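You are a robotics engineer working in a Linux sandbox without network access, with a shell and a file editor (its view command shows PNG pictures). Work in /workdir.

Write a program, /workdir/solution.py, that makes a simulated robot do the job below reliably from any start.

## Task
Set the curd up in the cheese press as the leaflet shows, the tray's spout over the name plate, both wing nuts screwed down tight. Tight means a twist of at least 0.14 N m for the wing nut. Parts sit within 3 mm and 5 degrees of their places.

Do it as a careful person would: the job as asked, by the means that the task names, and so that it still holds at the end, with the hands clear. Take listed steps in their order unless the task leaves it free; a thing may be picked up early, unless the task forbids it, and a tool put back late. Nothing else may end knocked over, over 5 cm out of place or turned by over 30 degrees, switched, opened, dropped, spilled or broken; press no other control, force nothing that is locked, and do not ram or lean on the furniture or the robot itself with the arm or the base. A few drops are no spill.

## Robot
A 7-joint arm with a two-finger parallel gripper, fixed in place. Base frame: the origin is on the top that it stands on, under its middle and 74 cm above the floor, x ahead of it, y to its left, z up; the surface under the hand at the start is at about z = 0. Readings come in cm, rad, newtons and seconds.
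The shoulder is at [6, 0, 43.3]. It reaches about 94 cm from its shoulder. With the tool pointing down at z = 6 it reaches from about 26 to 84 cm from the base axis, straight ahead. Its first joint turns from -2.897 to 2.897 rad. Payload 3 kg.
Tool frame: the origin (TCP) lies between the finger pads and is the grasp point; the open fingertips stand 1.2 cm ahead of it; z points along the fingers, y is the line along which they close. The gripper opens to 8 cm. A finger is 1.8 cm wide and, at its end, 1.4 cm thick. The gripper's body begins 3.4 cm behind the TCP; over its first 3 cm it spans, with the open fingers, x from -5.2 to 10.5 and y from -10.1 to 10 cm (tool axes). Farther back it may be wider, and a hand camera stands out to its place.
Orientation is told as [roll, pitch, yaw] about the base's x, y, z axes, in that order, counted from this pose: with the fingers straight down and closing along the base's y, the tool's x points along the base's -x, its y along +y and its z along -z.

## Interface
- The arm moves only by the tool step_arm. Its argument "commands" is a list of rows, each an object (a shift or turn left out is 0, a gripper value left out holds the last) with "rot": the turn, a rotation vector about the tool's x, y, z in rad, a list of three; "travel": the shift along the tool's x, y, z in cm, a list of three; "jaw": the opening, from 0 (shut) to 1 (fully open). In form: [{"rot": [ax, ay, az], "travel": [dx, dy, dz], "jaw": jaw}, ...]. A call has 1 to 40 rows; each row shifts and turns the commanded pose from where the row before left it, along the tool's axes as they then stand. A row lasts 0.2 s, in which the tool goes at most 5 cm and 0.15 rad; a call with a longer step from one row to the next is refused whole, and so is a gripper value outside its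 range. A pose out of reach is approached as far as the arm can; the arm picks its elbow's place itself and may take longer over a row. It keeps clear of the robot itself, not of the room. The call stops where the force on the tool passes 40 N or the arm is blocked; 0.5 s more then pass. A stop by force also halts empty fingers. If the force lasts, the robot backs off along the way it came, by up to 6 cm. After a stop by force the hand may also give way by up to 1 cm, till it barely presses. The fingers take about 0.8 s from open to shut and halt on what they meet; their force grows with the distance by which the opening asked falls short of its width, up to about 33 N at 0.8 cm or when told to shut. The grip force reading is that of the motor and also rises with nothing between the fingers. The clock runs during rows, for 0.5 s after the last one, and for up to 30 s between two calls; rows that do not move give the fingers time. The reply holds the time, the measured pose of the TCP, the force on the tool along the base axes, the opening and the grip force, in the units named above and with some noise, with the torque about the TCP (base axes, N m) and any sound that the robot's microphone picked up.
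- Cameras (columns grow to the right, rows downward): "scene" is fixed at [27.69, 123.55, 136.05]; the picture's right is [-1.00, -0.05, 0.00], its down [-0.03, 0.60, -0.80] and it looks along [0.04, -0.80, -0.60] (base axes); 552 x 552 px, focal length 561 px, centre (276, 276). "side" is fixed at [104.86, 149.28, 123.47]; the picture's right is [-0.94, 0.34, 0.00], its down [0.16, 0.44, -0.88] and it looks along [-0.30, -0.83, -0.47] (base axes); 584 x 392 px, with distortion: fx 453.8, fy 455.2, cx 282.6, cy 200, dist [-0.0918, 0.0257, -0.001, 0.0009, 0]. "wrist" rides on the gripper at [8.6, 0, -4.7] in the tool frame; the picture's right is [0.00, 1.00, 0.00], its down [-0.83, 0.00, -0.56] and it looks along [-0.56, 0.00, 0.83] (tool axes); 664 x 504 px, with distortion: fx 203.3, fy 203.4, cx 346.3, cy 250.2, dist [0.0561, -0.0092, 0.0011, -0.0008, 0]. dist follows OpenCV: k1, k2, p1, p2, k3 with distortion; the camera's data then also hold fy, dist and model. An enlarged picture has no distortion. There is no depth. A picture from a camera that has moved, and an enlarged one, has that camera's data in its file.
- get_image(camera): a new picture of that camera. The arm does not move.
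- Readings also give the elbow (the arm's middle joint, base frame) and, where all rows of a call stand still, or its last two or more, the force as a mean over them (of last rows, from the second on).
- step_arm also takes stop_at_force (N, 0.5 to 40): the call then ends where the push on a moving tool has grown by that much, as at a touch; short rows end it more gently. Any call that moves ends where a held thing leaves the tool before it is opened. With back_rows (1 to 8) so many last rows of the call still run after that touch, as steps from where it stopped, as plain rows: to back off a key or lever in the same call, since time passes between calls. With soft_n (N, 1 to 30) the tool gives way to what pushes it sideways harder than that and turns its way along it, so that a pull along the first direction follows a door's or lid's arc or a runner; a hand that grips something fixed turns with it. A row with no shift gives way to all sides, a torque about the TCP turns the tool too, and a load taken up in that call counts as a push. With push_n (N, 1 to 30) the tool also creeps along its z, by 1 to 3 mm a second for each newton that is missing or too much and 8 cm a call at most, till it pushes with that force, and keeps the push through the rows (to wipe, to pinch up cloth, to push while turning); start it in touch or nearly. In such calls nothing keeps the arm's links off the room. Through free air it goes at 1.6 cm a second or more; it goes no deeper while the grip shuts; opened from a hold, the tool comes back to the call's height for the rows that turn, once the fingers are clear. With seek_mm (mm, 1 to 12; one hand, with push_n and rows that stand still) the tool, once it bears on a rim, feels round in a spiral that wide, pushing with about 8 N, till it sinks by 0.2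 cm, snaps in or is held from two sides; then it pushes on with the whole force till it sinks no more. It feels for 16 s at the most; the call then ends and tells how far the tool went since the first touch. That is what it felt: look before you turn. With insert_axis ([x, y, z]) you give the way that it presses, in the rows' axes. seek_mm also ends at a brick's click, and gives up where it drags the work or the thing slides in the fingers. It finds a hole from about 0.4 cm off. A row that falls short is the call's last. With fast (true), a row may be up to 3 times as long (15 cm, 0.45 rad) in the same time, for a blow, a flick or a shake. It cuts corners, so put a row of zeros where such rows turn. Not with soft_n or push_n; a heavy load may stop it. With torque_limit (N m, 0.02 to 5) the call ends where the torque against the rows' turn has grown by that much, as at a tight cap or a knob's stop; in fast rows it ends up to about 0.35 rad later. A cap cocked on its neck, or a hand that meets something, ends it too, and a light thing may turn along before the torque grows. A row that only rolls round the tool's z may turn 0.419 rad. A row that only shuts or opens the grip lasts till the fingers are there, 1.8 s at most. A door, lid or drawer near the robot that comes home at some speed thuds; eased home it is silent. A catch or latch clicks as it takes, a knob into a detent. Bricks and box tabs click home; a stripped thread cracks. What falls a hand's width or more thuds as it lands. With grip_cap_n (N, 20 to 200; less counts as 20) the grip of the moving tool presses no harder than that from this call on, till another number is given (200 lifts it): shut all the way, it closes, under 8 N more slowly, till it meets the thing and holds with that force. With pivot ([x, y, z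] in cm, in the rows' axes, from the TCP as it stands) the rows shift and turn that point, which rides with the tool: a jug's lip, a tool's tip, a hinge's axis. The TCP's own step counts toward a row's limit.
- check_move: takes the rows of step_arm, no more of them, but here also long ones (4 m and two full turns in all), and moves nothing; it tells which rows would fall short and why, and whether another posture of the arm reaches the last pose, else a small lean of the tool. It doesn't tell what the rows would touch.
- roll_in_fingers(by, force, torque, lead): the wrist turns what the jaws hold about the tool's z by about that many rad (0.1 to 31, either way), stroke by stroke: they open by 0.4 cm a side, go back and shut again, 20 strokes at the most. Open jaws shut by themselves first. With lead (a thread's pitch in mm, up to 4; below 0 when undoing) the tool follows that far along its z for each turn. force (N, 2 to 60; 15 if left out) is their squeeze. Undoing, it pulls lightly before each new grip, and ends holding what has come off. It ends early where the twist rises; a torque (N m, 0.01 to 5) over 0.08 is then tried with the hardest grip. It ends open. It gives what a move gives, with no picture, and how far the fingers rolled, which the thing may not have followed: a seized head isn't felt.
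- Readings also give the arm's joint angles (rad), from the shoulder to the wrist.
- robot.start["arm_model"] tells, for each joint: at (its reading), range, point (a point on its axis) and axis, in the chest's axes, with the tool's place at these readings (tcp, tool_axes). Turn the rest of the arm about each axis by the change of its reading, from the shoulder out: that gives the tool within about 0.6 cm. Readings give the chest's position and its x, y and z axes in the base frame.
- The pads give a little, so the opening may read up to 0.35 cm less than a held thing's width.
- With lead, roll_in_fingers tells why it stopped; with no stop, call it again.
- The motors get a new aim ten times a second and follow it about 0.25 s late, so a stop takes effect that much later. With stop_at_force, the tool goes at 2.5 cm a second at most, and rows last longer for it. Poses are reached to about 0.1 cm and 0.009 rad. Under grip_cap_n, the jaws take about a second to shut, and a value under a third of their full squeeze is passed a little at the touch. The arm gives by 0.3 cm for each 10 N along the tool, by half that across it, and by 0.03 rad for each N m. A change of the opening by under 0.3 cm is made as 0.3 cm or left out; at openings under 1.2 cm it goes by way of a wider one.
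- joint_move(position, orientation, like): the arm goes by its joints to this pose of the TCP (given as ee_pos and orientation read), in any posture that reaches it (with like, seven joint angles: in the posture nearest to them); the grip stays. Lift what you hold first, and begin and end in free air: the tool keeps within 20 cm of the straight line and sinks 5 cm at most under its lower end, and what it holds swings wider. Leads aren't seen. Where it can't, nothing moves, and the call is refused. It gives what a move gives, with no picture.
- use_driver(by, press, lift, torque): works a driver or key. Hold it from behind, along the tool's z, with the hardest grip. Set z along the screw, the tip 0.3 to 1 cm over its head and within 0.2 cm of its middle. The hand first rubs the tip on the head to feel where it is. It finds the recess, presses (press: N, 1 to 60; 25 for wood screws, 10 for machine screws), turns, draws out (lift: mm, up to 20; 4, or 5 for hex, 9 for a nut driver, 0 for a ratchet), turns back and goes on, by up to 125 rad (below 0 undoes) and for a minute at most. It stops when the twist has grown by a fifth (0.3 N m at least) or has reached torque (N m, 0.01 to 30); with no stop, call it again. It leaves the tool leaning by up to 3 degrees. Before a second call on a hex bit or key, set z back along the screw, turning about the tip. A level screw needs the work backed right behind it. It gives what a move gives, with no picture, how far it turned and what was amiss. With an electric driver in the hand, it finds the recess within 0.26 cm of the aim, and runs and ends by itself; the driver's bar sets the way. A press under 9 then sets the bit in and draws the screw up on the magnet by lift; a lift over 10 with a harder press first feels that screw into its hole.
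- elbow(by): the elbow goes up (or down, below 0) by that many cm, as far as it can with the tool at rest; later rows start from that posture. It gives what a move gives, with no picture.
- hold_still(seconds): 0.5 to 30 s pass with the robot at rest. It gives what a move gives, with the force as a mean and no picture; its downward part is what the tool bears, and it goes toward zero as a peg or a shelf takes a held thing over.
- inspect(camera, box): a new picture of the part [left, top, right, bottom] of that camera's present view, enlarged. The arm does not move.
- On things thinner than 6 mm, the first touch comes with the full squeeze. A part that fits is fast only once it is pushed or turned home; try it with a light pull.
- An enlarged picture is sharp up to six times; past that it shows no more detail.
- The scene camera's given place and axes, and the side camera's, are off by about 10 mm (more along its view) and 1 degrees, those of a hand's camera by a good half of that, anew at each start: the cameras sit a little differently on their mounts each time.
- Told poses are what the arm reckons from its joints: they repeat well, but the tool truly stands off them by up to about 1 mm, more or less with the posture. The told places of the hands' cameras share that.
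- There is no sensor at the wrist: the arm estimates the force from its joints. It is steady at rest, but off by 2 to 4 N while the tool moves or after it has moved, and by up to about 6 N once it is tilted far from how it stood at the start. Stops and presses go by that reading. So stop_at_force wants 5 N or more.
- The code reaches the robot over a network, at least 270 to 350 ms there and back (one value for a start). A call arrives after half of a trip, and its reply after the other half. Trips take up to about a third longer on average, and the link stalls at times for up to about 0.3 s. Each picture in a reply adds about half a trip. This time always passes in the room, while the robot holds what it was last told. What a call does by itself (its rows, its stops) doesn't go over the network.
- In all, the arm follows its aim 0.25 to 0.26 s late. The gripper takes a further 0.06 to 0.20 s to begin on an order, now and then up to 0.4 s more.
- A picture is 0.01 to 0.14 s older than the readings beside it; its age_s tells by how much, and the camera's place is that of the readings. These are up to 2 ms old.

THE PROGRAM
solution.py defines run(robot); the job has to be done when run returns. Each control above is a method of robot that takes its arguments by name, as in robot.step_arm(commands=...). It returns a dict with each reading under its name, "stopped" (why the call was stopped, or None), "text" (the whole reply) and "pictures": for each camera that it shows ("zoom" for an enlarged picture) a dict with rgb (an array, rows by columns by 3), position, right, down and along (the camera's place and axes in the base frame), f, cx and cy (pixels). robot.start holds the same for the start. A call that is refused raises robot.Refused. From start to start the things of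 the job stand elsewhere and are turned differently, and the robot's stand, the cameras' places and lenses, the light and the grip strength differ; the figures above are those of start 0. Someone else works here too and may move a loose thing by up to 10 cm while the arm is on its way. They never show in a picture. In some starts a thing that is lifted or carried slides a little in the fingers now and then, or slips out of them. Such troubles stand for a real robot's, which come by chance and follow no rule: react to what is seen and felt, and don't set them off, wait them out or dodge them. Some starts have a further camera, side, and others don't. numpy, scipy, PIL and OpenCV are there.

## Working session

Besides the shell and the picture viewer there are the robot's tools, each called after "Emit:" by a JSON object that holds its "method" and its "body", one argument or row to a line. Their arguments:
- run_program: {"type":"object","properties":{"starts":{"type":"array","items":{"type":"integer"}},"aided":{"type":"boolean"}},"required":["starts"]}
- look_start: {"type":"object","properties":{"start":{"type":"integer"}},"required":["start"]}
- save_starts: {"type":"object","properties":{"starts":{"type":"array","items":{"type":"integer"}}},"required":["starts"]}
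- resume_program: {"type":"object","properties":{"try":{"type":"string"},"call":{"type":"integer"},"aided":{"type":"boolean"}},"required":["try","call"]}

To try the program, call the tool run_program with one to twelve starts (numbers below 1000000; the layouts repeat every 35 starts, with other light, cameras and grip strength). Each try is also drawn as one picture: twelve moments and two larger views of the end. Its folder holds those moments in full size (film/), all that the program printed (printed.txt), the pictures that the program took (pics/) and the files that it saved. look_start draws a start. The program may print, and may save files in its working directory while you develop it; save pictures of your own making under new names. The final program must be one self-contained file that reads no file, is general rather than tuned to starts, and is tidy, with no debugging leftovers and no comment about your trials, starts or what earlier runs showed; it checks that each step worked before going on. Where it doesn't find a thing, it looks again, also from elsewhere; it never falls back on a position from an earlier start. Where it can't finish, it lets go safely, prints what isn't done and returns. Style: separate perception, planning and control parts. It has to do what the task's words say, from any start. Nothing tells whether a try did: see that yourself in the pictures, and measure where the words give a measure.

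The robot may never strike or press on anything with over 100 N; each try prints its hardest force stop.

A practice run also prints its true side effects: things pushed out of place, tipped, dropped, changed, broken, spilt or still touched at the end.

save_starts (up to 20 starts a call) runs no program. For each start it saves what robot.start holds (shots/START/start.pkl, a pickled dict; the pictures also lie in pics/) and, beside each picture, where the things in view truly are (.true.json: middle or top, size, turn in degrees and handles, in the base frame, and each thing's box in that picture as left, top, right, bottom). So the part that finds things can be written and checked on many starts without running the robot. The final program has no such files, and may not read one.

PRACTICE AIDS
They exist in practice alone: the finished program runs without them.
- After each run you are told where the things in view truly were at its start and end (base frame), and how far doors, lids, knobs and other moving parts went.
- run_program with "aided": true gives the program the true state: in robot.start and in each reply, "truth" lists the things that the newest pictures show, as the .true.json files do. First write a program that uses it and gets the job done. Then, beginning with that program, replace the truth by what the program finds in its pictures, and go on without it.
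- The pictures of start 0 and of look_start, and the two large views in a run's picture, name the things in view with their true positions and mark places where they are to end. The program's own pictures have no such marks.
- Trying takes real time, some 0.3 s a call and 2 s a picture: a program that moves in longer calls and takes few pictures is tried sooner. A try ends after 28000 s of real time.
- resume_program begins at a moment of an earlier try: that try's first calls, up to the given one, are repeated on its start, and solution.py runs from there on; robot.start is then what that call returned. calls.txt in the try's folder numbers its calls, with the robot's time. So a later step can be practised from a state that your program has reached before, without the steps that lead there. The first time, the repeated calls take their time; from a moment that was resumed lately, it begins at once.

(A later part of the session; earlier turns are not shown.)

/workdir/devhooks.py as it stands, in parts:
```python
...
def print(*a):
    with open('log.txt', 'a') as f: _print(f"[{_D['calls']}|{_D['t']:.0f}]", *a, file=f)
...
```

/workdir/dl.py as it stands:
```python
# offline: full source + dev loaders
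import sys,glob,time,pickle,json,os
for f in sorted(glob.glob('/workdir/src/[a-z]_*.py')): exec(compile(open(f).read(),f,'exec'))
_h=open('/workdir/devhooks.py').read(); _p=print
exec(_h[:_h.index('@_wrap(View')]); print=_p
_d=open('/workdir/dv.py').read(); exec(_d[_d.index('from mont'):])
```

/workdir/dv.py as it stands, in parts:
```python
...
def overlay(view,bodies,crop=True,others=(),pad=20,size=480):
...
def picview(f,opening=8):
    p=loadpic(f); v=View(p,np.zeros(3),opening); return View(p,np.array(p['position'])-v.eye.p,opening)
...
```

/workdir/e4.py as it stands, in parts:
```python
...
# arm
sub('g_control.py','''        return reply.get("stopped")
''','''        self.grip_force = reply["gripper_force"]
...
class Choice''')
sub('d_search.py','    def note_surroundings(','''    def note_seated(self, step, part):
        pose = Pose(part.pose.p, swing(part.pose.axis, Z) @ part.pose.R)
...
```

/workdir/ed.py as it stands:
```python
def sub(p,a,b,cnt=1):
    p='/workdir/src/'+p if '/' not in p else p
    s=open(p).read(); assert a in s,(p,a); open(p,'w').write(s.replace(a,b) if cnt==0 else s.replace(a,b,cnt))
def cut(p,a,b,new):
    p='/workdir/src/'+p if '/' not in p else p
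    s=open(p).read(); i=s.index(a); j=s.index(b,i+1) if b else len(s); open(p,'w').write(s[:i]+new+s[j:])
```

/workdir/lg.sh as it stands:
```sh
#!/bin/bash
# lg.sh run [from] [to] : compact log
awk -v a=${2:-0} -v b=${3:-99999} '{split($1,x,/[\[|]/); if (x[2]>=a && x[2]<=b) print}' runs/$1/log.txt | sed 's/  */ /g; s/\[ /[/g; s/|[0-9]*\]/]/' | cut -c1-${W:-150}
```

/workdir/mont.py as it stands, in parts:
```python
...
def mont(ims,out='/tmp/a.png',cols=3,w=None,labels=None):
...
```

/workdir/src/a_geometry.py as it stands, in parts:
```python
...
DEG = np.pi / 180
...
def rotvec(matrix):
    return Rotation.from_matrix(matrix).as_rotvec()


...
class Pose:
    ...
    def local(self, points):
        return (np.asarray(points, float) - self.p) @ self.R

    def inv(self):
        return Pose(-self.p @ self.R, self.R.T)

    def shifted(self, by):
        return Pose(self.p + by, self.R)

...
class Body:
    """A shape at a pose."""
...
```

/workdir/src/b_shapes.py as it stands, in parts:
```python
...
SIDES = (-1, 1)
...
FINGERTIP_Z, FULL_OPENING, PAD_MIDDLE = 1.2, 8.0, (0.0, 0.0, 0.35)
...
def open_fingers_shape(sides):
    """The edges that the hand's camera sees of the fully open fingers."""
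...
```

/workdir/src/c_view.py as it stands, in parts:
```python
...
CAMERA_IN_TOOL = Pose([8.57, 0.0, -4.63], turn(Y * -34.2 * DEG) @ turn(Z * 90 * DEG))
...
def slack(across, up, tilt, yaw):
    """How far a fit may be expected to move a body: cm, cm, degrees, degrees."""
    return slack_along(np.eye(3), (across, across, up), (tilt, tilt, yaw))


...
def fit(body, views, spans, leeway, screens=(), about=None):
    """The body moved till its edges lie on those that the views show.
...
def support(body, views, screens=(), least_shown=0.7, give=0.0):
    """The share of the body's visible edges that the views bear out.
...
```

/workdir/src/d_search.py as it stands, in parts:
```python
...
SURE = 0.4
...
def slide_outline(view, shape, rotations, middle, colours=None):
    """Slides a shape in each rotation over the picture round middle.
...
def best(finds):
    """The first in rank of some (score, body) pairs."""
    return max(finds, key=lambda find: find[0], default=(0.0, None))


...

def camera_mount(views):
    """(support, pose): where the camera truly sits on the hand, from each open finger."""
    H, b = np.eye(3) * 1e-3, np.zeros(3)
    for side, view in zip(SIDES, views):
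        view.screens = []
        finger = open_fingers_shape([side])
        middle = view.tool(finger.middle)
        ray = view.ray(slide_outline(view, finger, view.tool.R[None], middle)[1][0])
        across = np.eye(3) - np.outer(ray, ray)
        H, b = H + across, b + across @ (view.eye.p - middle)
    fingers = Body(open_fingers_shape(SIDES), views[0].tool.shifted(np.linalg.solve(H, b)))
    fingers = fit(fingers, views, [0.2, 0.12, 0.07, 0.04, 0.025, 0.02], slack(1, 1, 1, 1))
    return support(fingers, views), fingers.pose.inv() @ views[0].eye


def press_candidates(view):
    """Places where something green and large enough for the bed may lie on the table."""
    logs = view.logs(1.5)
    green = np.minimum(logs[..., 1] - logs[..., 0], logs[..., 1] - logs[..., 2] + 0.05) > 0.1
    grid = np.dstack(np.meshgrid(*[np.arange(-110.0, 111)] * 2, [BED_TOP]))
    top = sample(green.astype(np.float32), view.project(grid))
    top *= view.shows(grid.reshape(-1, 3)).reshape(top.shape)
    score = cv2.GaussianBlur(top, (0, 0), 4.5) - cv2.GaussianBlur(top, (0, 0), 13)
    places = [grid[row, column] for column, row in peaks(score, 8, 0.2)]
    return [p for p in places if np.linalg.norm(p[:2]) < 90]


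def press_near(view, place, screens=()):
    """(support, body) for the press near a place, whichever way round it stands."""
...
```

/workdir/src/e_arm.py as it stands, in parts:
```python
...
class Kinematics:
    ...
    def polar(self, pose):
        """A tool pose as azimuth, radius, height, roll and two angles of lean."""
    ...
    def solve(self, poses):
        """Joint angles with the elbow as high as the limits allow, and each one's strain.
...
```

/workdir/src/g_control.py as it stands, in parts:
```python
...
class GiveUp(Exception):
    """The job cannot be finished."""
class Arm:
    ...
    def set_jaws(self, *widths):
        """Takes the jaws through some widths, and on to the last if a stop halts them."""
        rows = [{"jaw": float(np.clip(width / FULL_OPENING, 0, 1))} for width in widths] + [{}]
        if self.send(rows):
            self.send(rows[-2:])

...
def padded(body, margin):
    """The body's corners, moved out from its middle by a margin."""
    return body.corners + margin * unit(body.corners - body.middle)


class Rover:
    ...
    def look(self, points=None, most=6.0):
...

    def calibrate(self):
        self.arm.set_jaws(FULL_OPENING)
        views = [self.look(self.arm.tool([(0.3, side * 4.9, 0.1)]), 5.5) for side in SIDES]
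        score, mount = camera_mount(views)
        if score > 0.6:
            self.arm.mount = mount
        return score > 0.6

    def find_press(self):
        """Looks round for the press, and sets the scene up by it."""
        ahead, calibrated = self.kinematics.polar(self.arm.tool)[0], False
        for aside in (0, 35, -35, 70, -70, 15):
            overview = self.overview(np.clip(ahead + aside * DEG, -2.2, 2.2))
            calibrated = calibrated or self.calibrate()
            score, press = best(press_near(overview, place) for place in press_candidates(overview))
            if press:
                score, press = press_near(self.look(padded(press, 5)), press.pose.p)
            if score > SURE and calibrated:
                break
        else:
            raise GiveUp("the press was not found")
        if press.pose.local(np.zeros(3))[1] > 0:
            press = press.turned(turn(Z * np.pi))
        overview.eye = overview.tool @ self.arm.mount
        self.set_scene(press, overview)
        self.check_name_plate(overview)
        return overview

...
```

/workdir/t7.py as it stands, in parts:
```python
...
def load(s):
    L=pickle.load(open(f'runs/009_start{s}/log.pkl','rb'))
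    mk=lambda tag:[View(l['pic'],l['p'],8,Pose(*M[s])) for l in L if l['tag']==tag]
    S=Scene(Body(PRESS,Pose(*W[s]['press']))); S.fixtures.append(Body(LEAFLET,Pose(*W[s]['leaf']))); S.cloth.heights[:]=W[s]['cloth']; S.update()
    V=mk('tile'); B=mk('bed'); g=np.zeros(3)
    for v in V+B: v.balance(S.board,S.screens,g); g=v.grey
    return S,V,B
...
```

```bash
cd /workdir; python3 - <<'E'
from ed import *
cut('d_search.py','def camera_mount(views):','def press_candidates','''def camera_mount(views, reach):
    """(support, pose): where the camera truly sits on the hand, from a view of each open finger.

    It is sought up to reach from where the views have it, across its line of sight.
    """
    tool, eye = views[0].tool, views[0].eye
    both = list(dict.fromkeys(views))

    def from_start(shift):
        H, b = np.eye(3) * 1e-3, np.zeros(3)
        for side, view in zip(SIDES, views):
            finger = open_fingers_shape([side])
            middle = tool(finger.middle)
            ray = view.ray(slide_outline(view, finger, tool.R[None], middle + shift)[1][0])
            across = np.eye(3) - np.outer(ray, ray)
            H, b = H + across, b + across @ (eye.p - middle)
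        fingers = Body(open_fingers_shape(SIDES), tool.shifted(np.linalg.solve(H, b)))
        fingers = fit(fingers, both, [0.2, 0.12, 0.07, 0.04, 0.025, 0.02], slack(1, 1, 1, 1))
        return support(fingers, both), fingers.pose.inv() @ eye

    for view in views:
        view.screens = []
    return best(from_start(eye.R @ (x, y, 0))
                for x, y in itertools.product({-reach, 0, reach}, repeat=2))


''')
cut('g_control.py','    def calibrate(self):','    def find_press','''    def calibrate(self):
        """Finds the camera's place on the hand: roughly in a wide picture, then in close-ups."""
        arm = self.arm
        arm.set_jaws(FULL_OPENING)
        arm.mount = CAMERA_IN_TOOL
        arm.mount = camera_mount([self.look(arm.tool([(0, -7, 0), (0, 7, 0)]), 1.6)] * 2, 1.5)[1]
        views = [self.look(arm.tool([(0.3, side * 4.9, 0.1)]), 5.5) for side in SIDES]
        score, mount = camera_mount(views, 0.5)
        arm.mount = mount if score > 0.6 else CAMERA_IN_TOOL
        return score

''')
E
cat > /tmp/q.py <<'E'
exec(open('/workdir/dl.py').read())
for r in sorted(glob.glob('/workdir/runs/026_*')+glob.glob('/workdir/runs/018_*')):
    t=time.time(); o=picview([f for f in sorted(glob.glob(r+'/pics/*_wrist.png')) if '000_' not in f][0]); s0,m0=camera_mount([o]*2,1.5)
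    fs=[f for f in sorted(glob.glob(r+'/pics/*_zoom.png'))][:2]; V=[picview(f) for f in fs]
    for v in V: v.eye=v.tool@m0
    sc,m=camera_mount(V,.5); print(r[-11:],f'{s0:.2f}',m0.p-CAMERA_IN_TOOL.p,f'{sc:.2f}',m.p-CAMERA_IN_TOOL.p,rotvec(m.R@CAMERA_IN_TOOL.R.T)/DEG,f'{time.time()-t:.1f}s')
E
python3 /tmp/q.py
```

```text
018_start35 0.67 [-0.47  0.39 -0.54] 0.95 [-0.49  0.45 -0.45] [ 0.65  0.32 -0.19] 0.6s
018_start36 0.81 [ 0.03  0.62 -0.02] 0.97 [-0.03  0.73 -0.06] [0.77 0.54 0.04] 0.5s
018_start37 0.89 [-0.19 -0.03  0.53] 0.93 [-0.2  -0.09  0.55] [-0.49 -0.15 -0.06] 0.5s
018_start38 0.78 [-1.    0.01  0.6 ] 0.89 [-1.    0.04  0.66] [0.26 0.2  0.77] 0.5s
018_start40 0.74 [ 0.44  0.06 -0.78] 0.94 [ 0.42  0.05 -0.69] [-0.46 -0.37 -0.05] 0.5s
018_start41 0.77 [ 0.31 -0.65 -1.07] 0.94 [ 0.28 -0.76 -0.97] [ 0.26 -0.25 -0.54] 0.5s
018_start42 0.72 [ 1.   -0.08 -1.13] 0.89 [ 0.94 -0.05 -1.08] [ 0.3  -0.2  -0.16] 0.5s
018_start44 0.80 [ 0.36  0.11 -0.29] 0.93 [ 0.35  0.08 -0.2 ] [-0.02  0.32  0.18] 0.5s
026_start43 0.80 [ 0.94 -0.04 -0.62] 0.94 [ 0.92  0.03 -0.54] [-0.16 -0.39  0.18] 0.5s
026_start45 0.88 [-0.05  0.38 -0.29] 0.95 [-0.07  0.4  -0.29] [ 0.4   0.05 -0.27] 0.5s
026_start46 0.88 [-0.2   0.43  0.28] 0.96 [-0.21  0.43  0.29] [0.05 0.49 0.44] 0.5s
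026_start47 0.83 [ 0.01 -0.16 -0.09] 0.91 [ 0.01 -0.18 -0.06] [0.1  0.01 0.09] 0.5s
026_start48 0.25 [1.79 2.18 1.19] 0.21 [0.76 1.34 1.  ] [-0.05 -0.56 -0.18] 0.5s
026_start49 0.86 [-0.14  0.3  -0.16] 0.97 [-0.14  0.28 -0.07] [-0.3  -0.72 -0.22] 0.5s
026_start50 0.76 [0.15 0.14 0.59] 0.77 [0.13 0.03 0.61] [-0.36 -0.16 -0.74] 0.5s
026_start51 0.25 [-0.17 -1.23  1.71] 0.19 [ 1.23 -1.74 -0.07] [-0.35  0.07  0.19] 0.7s
026_start52 0.85 [ 0.16 -0.11 -0.34] 0.94 [ 0.15 -0.02 -0.31] [0.38 0.03 0.32] 0.5s
026_start53 0.86 [ 0.46 -0.37 -0.02] 0.94 [ 0.45 -0.34  0.01] [ 0.26  0.1  -0.27] 0.5s
```

```bash
cd /workdir; cat > /tmp/q.py <<'E'
exec(open('/workdir/dl.py').read())
ims=[]
for s in (47,48,51):
    r=f'/workdir/runs/026_start{s}'
    o=picview([f for f in sorted(glob.glob(r+'/pics/*_wrist.png')) if '000_' not in f][0]); o.screens=[]
    im=overlay(o,[Body(open_fingers_shape(SIDES),o.tool)],crop=False,size=1328); ims.append(im[440:900,150:1250])
    st=pickle.load(open(r+'/start.pkl','rb')); print(st['width'],st['orientation'])
mont(ims,cols=1)
E
python3 /tmp/q.py; head -8 runs/026_start48/calls.txt
```

```text
8.0 [0.0, 0.0, 0.0]
8.0 [0.0, 0.0, 0.0]
8.01 [0.0, 0.0, -0.002]
1 3.3 s step_arm
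2 3.7 s get_image
3 5.1 s step_arm
4 5.5 s inspect
5 6.0 s inspect
6 6.9 s inspect
7 10.1 s step_arm
8 10.5 s get_image
```

View /tmp/a.png

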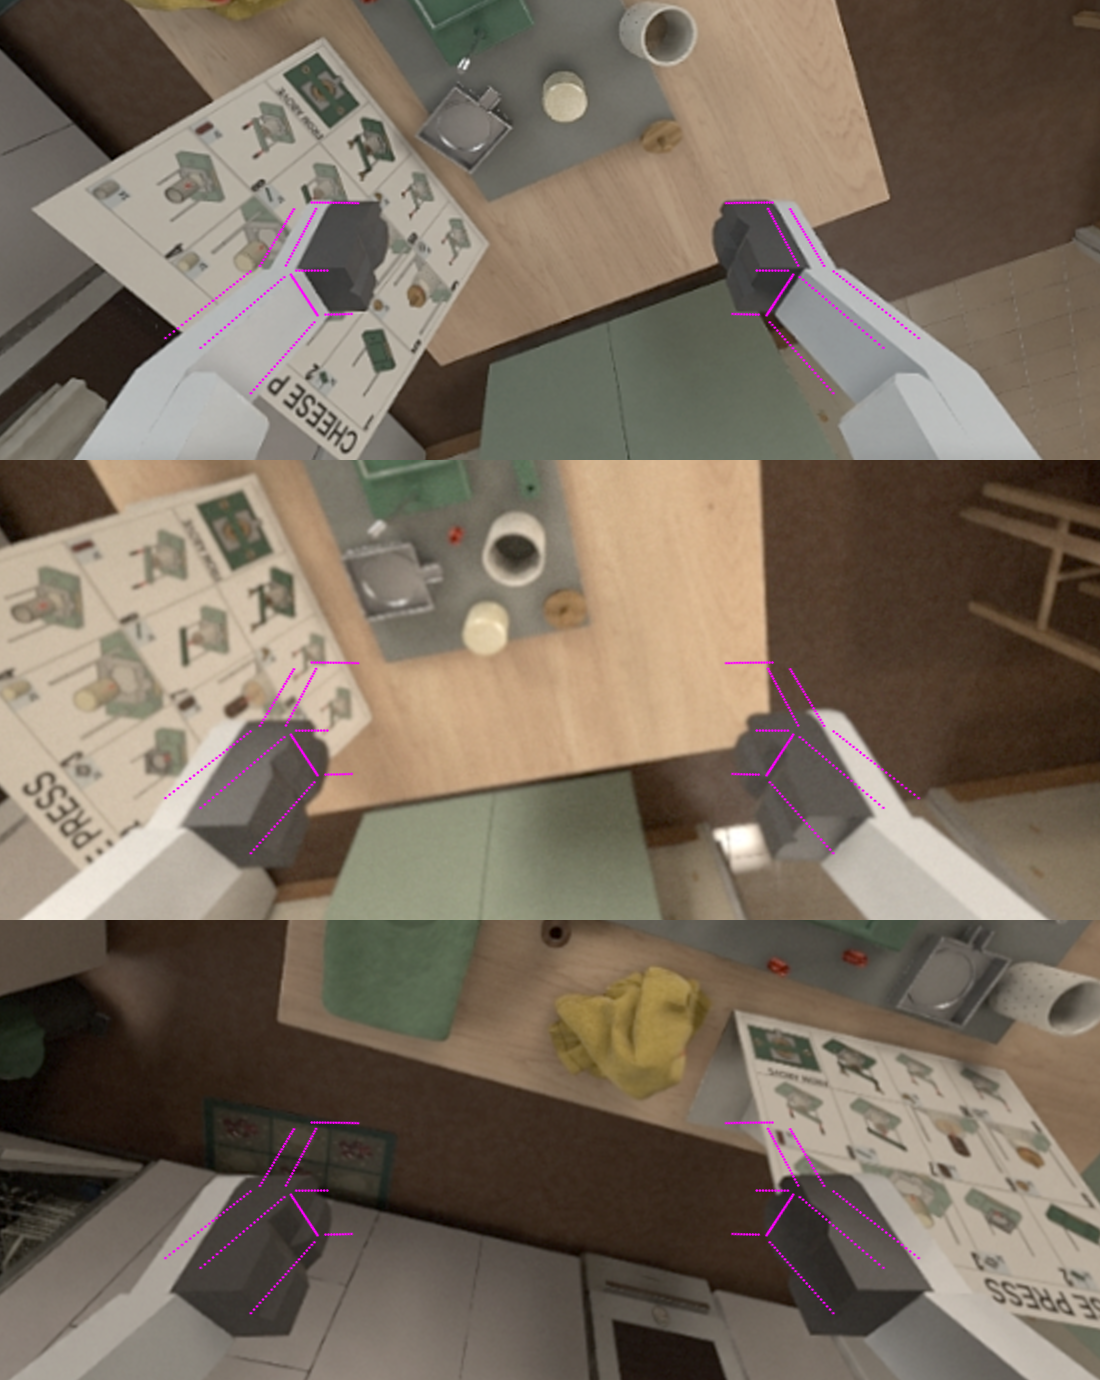

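```bash
cd /workdir; python3 - <<'E'
from ed import *
sub('d_search.py','''    return best(from_start(eye.R @ (x, y, 0))
                for x, y in itertools.product({-reach, 0, reach}, repeat=2))''','''    return best(from_start(eye.R @ shift * reach)
                for shift in itertools.product((-1, 0, 1), (-1, 0, 1), (-1.5, 0, 1.5)))''')
sub('d_search.py','from where the views have it, across its line of sight.','from where the views have it, and further along its line of sight.')
E
cat > /tmp/q.py <<'E'
exec(open('/workdir/dl.py').read())
ims=[]
for s in (47,48,51):
    r=f'/workdir/runs/026_start{s}'
    t=time.time(); o=picview([f for f in sorted(glob.glob(r+'/pics/*_wrist.png')) if '000_' not in f][0]); s0,m0=camera_mount([o]*2,1.5)
    fs=[f for f in sorted(glob.glob(r+'/pics/*_zoom.png'))][:2]; V=[picview(f) for f in fs]
    for v in V+[o]: v.eye=v.tool@m0
    sc,m=camera_mount(V,.5); print(r[-11:],f'{s0:.2f}',m0.p-CAMERA_IN_TOOL.p,f'{sc:.2f}',m.p-CAMERA_IN_TOOL.p,CAMERA_IN_TOOL.local(m.p),rotvec(m.R@CAMERA_IN_TOOL.R.T)/DEG,f'{time.time()-t:.1f}s')
    im=overlay(o,[Body(open_fingers_shape(SIDES),o.tool)],crop=False,size=1328); ims.append(im[540:930,150:1250])
mont(ims,cols=1)
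E
python3 /tmp/q.py
```

```text
026_start47 0.83 [ 0.01 -0.16 -0.09] 0.91 [ 0.01 -0.18 -0.06] [-0.18  0.03 -0.05] [0.1  0.01 0.09] 2.0s
026_start48 0.80 [-0.9   0.24  1.73] 0.35 [-0.91  0.25  1.77] [ 0.25 -0.25  1.98] [-0.55 -0.08  0.65] 2.7s
026_start51 0.83 [-1.41 -0.03  2.08] 0.25 [ 0.88 -0.03  0.23] [-0.03 -0.85 -0.3 ] [-0.15  0.21  0.64] 2.6s
```

View /tmp/a.png

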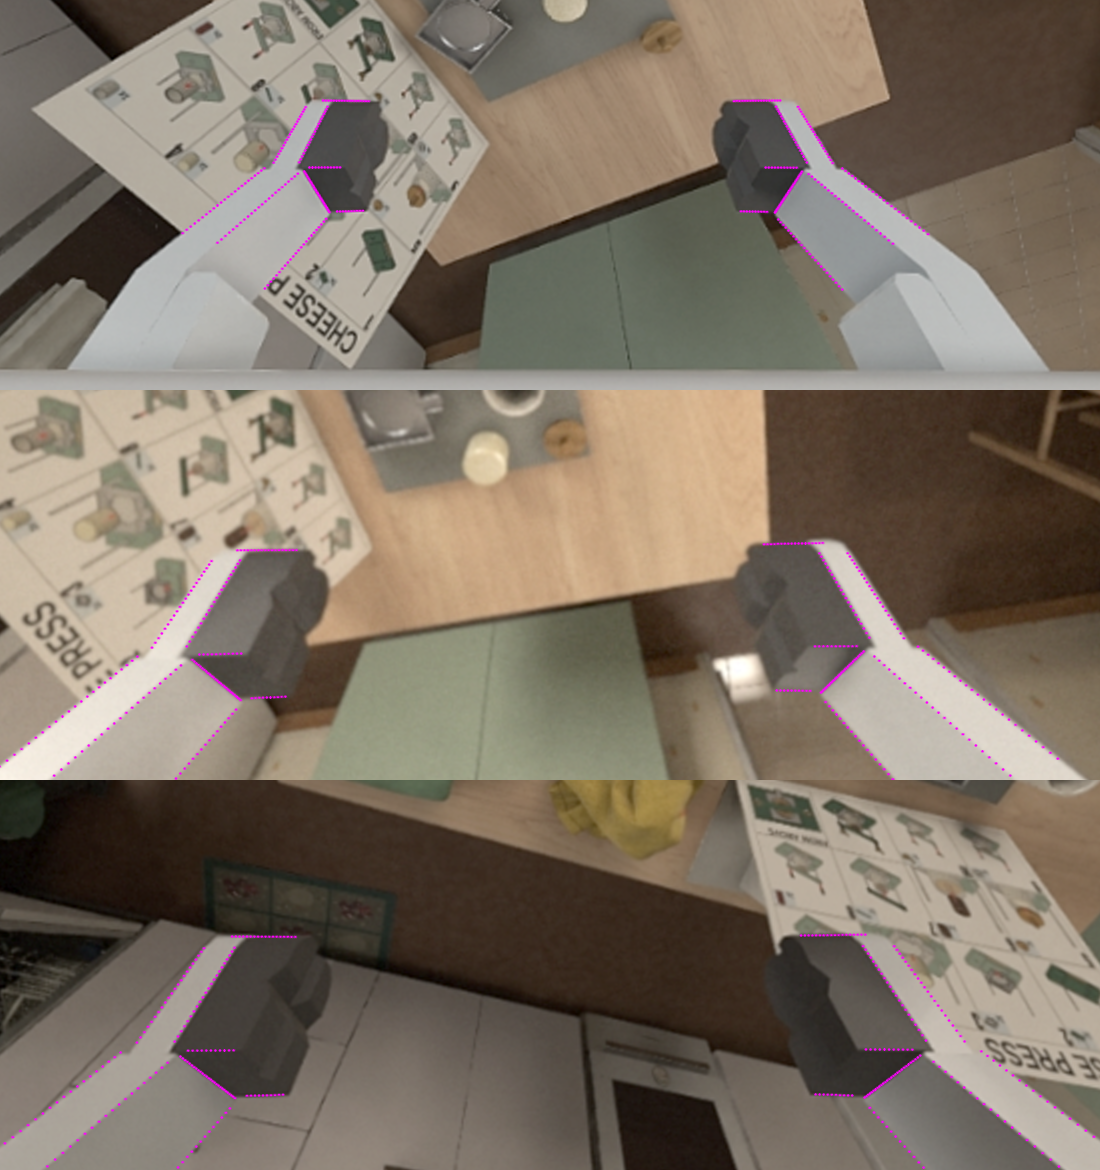

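```bash
cd /workdir; python3 - <<'E'
from ed import *
cut('g_control.py','    def calibrate(self):','        if press.pose.local(np.zeros(3))','''    def calibrate(self):
        """(support, pose) of the camera on the hand: from a wide picture, then from close-ups."""
        arm = self.arm
        arm.set_jaws(FULL_OPENING)
        arm.mount = CAMERA_IN_TOOL
        arm.mount = camera_mount([self.look(arm.tool([(0, -8, 0), (0, 8, 0)]), 1.3)] * 2, 1.5)[1]
        fingers = [Body(open_fingers_shape([side]), arm.tool) for side in SIDES]
        return camera_mount([self.look(padded(finger, 0.8), 5.5) for finger in fingers], 0.4)

    def find_press(self):
        """Looks round for the press, and sets the scene up by it."""
        ahead, mount = self.kinematics.polar(self.arm.tool)[0], (0.0, None)
        for tries, aside in enumerate((0, 35, -35, 70, -70, 15, -15)):
            overview = self.overview(np.clip(ahead + aside * DEG, -2.2, 2.2))
            if mount[0] < 0.8:
                mount = best([mount, self.calibrate()])
            self.arm.mount = mount[1] or CAMERA_IN_TOOL
            overview.eye = overview.tool @ self.arm.mount
            score, press = best(press_near(overview, place) for place in press_candidates(overview))
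            if press:
                score, press = press_near(self.look(padded(press, 5)), press.pose.p)
            if score > SURE and mount[0] > 0.8 - 0.07 * tries:
                break
        else:
            raise GiveUp("the press was not found")
''')
sub('g_control.py','''        overview.eye = overview.tool @ self.arm.mount
        self.set_scene''','''        self.set_scene''')
E
W=200 ./lg.sh 026_start49 20 175 | grep -v SURVEY; W=200 ./lg.sh 026_start53 495 615 | grep -v SURVEY
```

```text
[41] press [34.04 16.49 0.02] -89.86 0.71
[41] STEP tray 0 cpu 9
[48] exam tray at [-20. 6.85 2.25] axis [0. 0. 1.] [0.61, 0.82]
[48] plan seat=True 0.4+0.5 tilt 0>0 lean 0 grip [-2.6 -4.86 2.05] w 0.3 cpu 1
[58] hand 0.85 d [0.04 0.01 0.09] rot [-0.3 -0.1 0.1] w 0.27
[61] STOP row 9: the force on the tool passed its limit at 40 N (the readings are from after the sto [33.81, 22.42, 18.73] [2.2, -4.2, -0.6]
[61] Setback with the tray: the hand was stopped on its way
[64] hand 0.44 d [-0.52 -0. 1.13] rot [-0.3 -27.6 0.2] w 0.31
[74] press [34.06 16.47 0.04] -89.76 0.73
[98] exam tray at [-23.08 1.25 2.24] axis [0. 0. 1.] [0.8, 0.82]
[98] plan seat=True 0.4+0.5 tilt 0>0 lean 0 grip [-2.6 -4.86 2.05] w 0.3 cpu 2
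[109] hand 0.84 d [-0.01 0.01 0.11] rot [-0.3 0.5 0.1] w 0.27
[113] STOP row 11: the force on the tool passed its limit at 40 N (the readings are from after the st [33.57, 22.61, 19.48] [-0.6, -1.5, -0.8]
[113] Setback with the tray: the hand was stopped on its way
[115] hand 0.57 d [-0.1 -0. 0.52] rot [-0.6 -11.8 0. ] w 0.27
[126] press [34.05 16.49 0.03] -89.87 0.8
[148] exam tray at [-22.72 -0.93 2.25] axis [0. 0. 1.] [0.73, 0.81]
[148] plan seat=True 0.2+0.4 tilt 10>10 lean 0 grip [-0.1 4.86 2.04] w 0.3 cpu 1
[155] STOP row 5: F [38.42, 36.22, 3.36] [1.0, 0.3, 0.3]
[159] hand 0.57 d [-0.08 0.01 0.36] rot [-0.3 1.2 -0.3] w 0.27
[162] hand 0.67 d [-0.01 0.01 -0.05] rot [-0.5 -0.5 -0. ] w 0.27
[162] seat shift [-0. 0.02 0. ]
[168] lower True [0.02 0.04 -0.1 ] drop 0.0 F [0.6 0.2 -1.4]
[501] exam wing nut at [29.12 2.83 2.09] axis [-0.26 0.97 -0. ] [0.84, 0.73]
[501] plan seat=False 2.3+0.3 tilt 45>45 lean 90 grip [-0.65 0.61 1.18] w 3.5 cpu 2
[503] STOP row 13: the arm was blocked [31.11, -14.33, 7.42] [2.0, -1.1, 3.0]
[503] Setback with the wing nut: the hand was stopped on its way
[511] press [49.86 8.97 -0.06] -134.76 0.7
[517] seat check wing nut: 0.05 off [0.02 0.01 -0.01] tilt 0.8 ok
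[534] exam wing nut at [29.14 2.89 2.16] axis [-0.27 0.96 -0. ] [0.9, 0.82]
[534] plan seat=False 2.2+0.3 tilt 45>45 lean 90 grip [-0.65 0.61 1.18] w 3.5 cpu 2
[536] STOP row 13: the arm was blocked (forearm on something outside) [30.67, -14.85, 8.14] [1.3, 1.6, 1.5]
[536] Setback with the wing nut: the hand was stopped on its way
[544] press [49.85 8.97 -0.07] -134.8 0.7
[549] seat check wing nut: 0.05 off [-0. 0.05 -0.06] tilt 1.1 ok
[571] exam wing nut at [29.11 2.91 2.11] axis [-0.27 0.96 -0. ] [0.9, 0.86]
[571] plan seat=False 2.2+0.3 tilt 45>45 lean 90 grip [-0.65 0.62 1.18] w 3.5 cpu 2
[583] hand 0.91 d [-0.02 -0.02 -0.04] rot [0.1 0.6 0.1] w 3.27
[587] hand 0.92 d [0. -0. -0.01] rot [-0.1 -0.5 0. ] w 3.27
[596] exam wing nut at [-23.2 -12.03 2.03] axis [-1. 0.02 -0.01] [0.9, 0.7]
[596] plan seat=False 2.4+1.0 tilt 25>47 lean 18 grip [-0.21 0.71 1.32] w 4.1 cpu 4
[609] STOP row 3: the held thing left the tool [57.82, 34.1, 6.75] [-0.4, 1.1, -0.8]
[612] Setback with the wing nut: the wing nut was not lifted
```

```bash
cd /workdir && ls && wc -l src/* && cat build.py && cat lg.sh
```

```text
__pycache__
ba.py
build.py
cal1.pkl
cal1.py
cal2.py
cal3.pkl
cal3.py
col.pkl
dev.py
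devhooks.py
dl.py
dv.py
e1.py
e2.py
e3.py
e4.py
ed.py
gt.py
kin_test.py
lg.sh
meas1.py
meas2.py
meas3.py
meas4.py
meas5.py
mock.py
mont.py
mounts.pkl
pics
runs
shots
show.py
solution.py
src
start0
summ.py
t1.py
t10.py
t11.py
t12.py
t13.py
t14.py
t15.py
t16.py
t17.py
t2.py
t3.py
t4.py
t5.py
t6.py
t7.py
t8.py
t9.py
tri_f.py
truth.py
worlds.pkl
x_a.py
x_c.py
x_curd.py
x_screw.py
xl.py
xl2.py
xl3.py
   363 src/a_geometry.py
   160 src/b_shapes.py
   173 src/b_z_kinds.py
   209 src/c_view.py
   417 src/d_search.py
   148 src/e_arm.py
   363 src/f_plan.py
   338 src/g_control.py
   263 src/h_job.py
   101 src/h_screw.py
   128 src/i_run.py
  2663 total
import sys,glob
s=''.join(open(f).read() for f in sorted(glob.glob('/workdir/src/[a-z]_*.py')))
a=sys.argv[1:]
if a[:1]!=['final']:
    s+=open('/workdir/devhooks.py').read()+f"RESUME = {('/workdir/'+a[0]) if a and a[0]!='-' else None!r}\n"
    if len(a)>1: s+=open(a[1]).read()
compile(s,'solution.py','exec'); open('/workdir/solution.py','w').write(s); print(s.count('\n'),'lines')
#!/bin/bash
# lg.sh run [from] [to] : compact log
awk -v a=${2:-0} -v b=${3:-99999} '{split($1,x,/[\[|]/); if (x[2]>=a && x[2]<=b) print}' runs/$1/log.txt | sed 's/  */ /g; s/\[ /[/g; s/|[0-9]*\]/]/' | cut -c1-${W:-150}
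```

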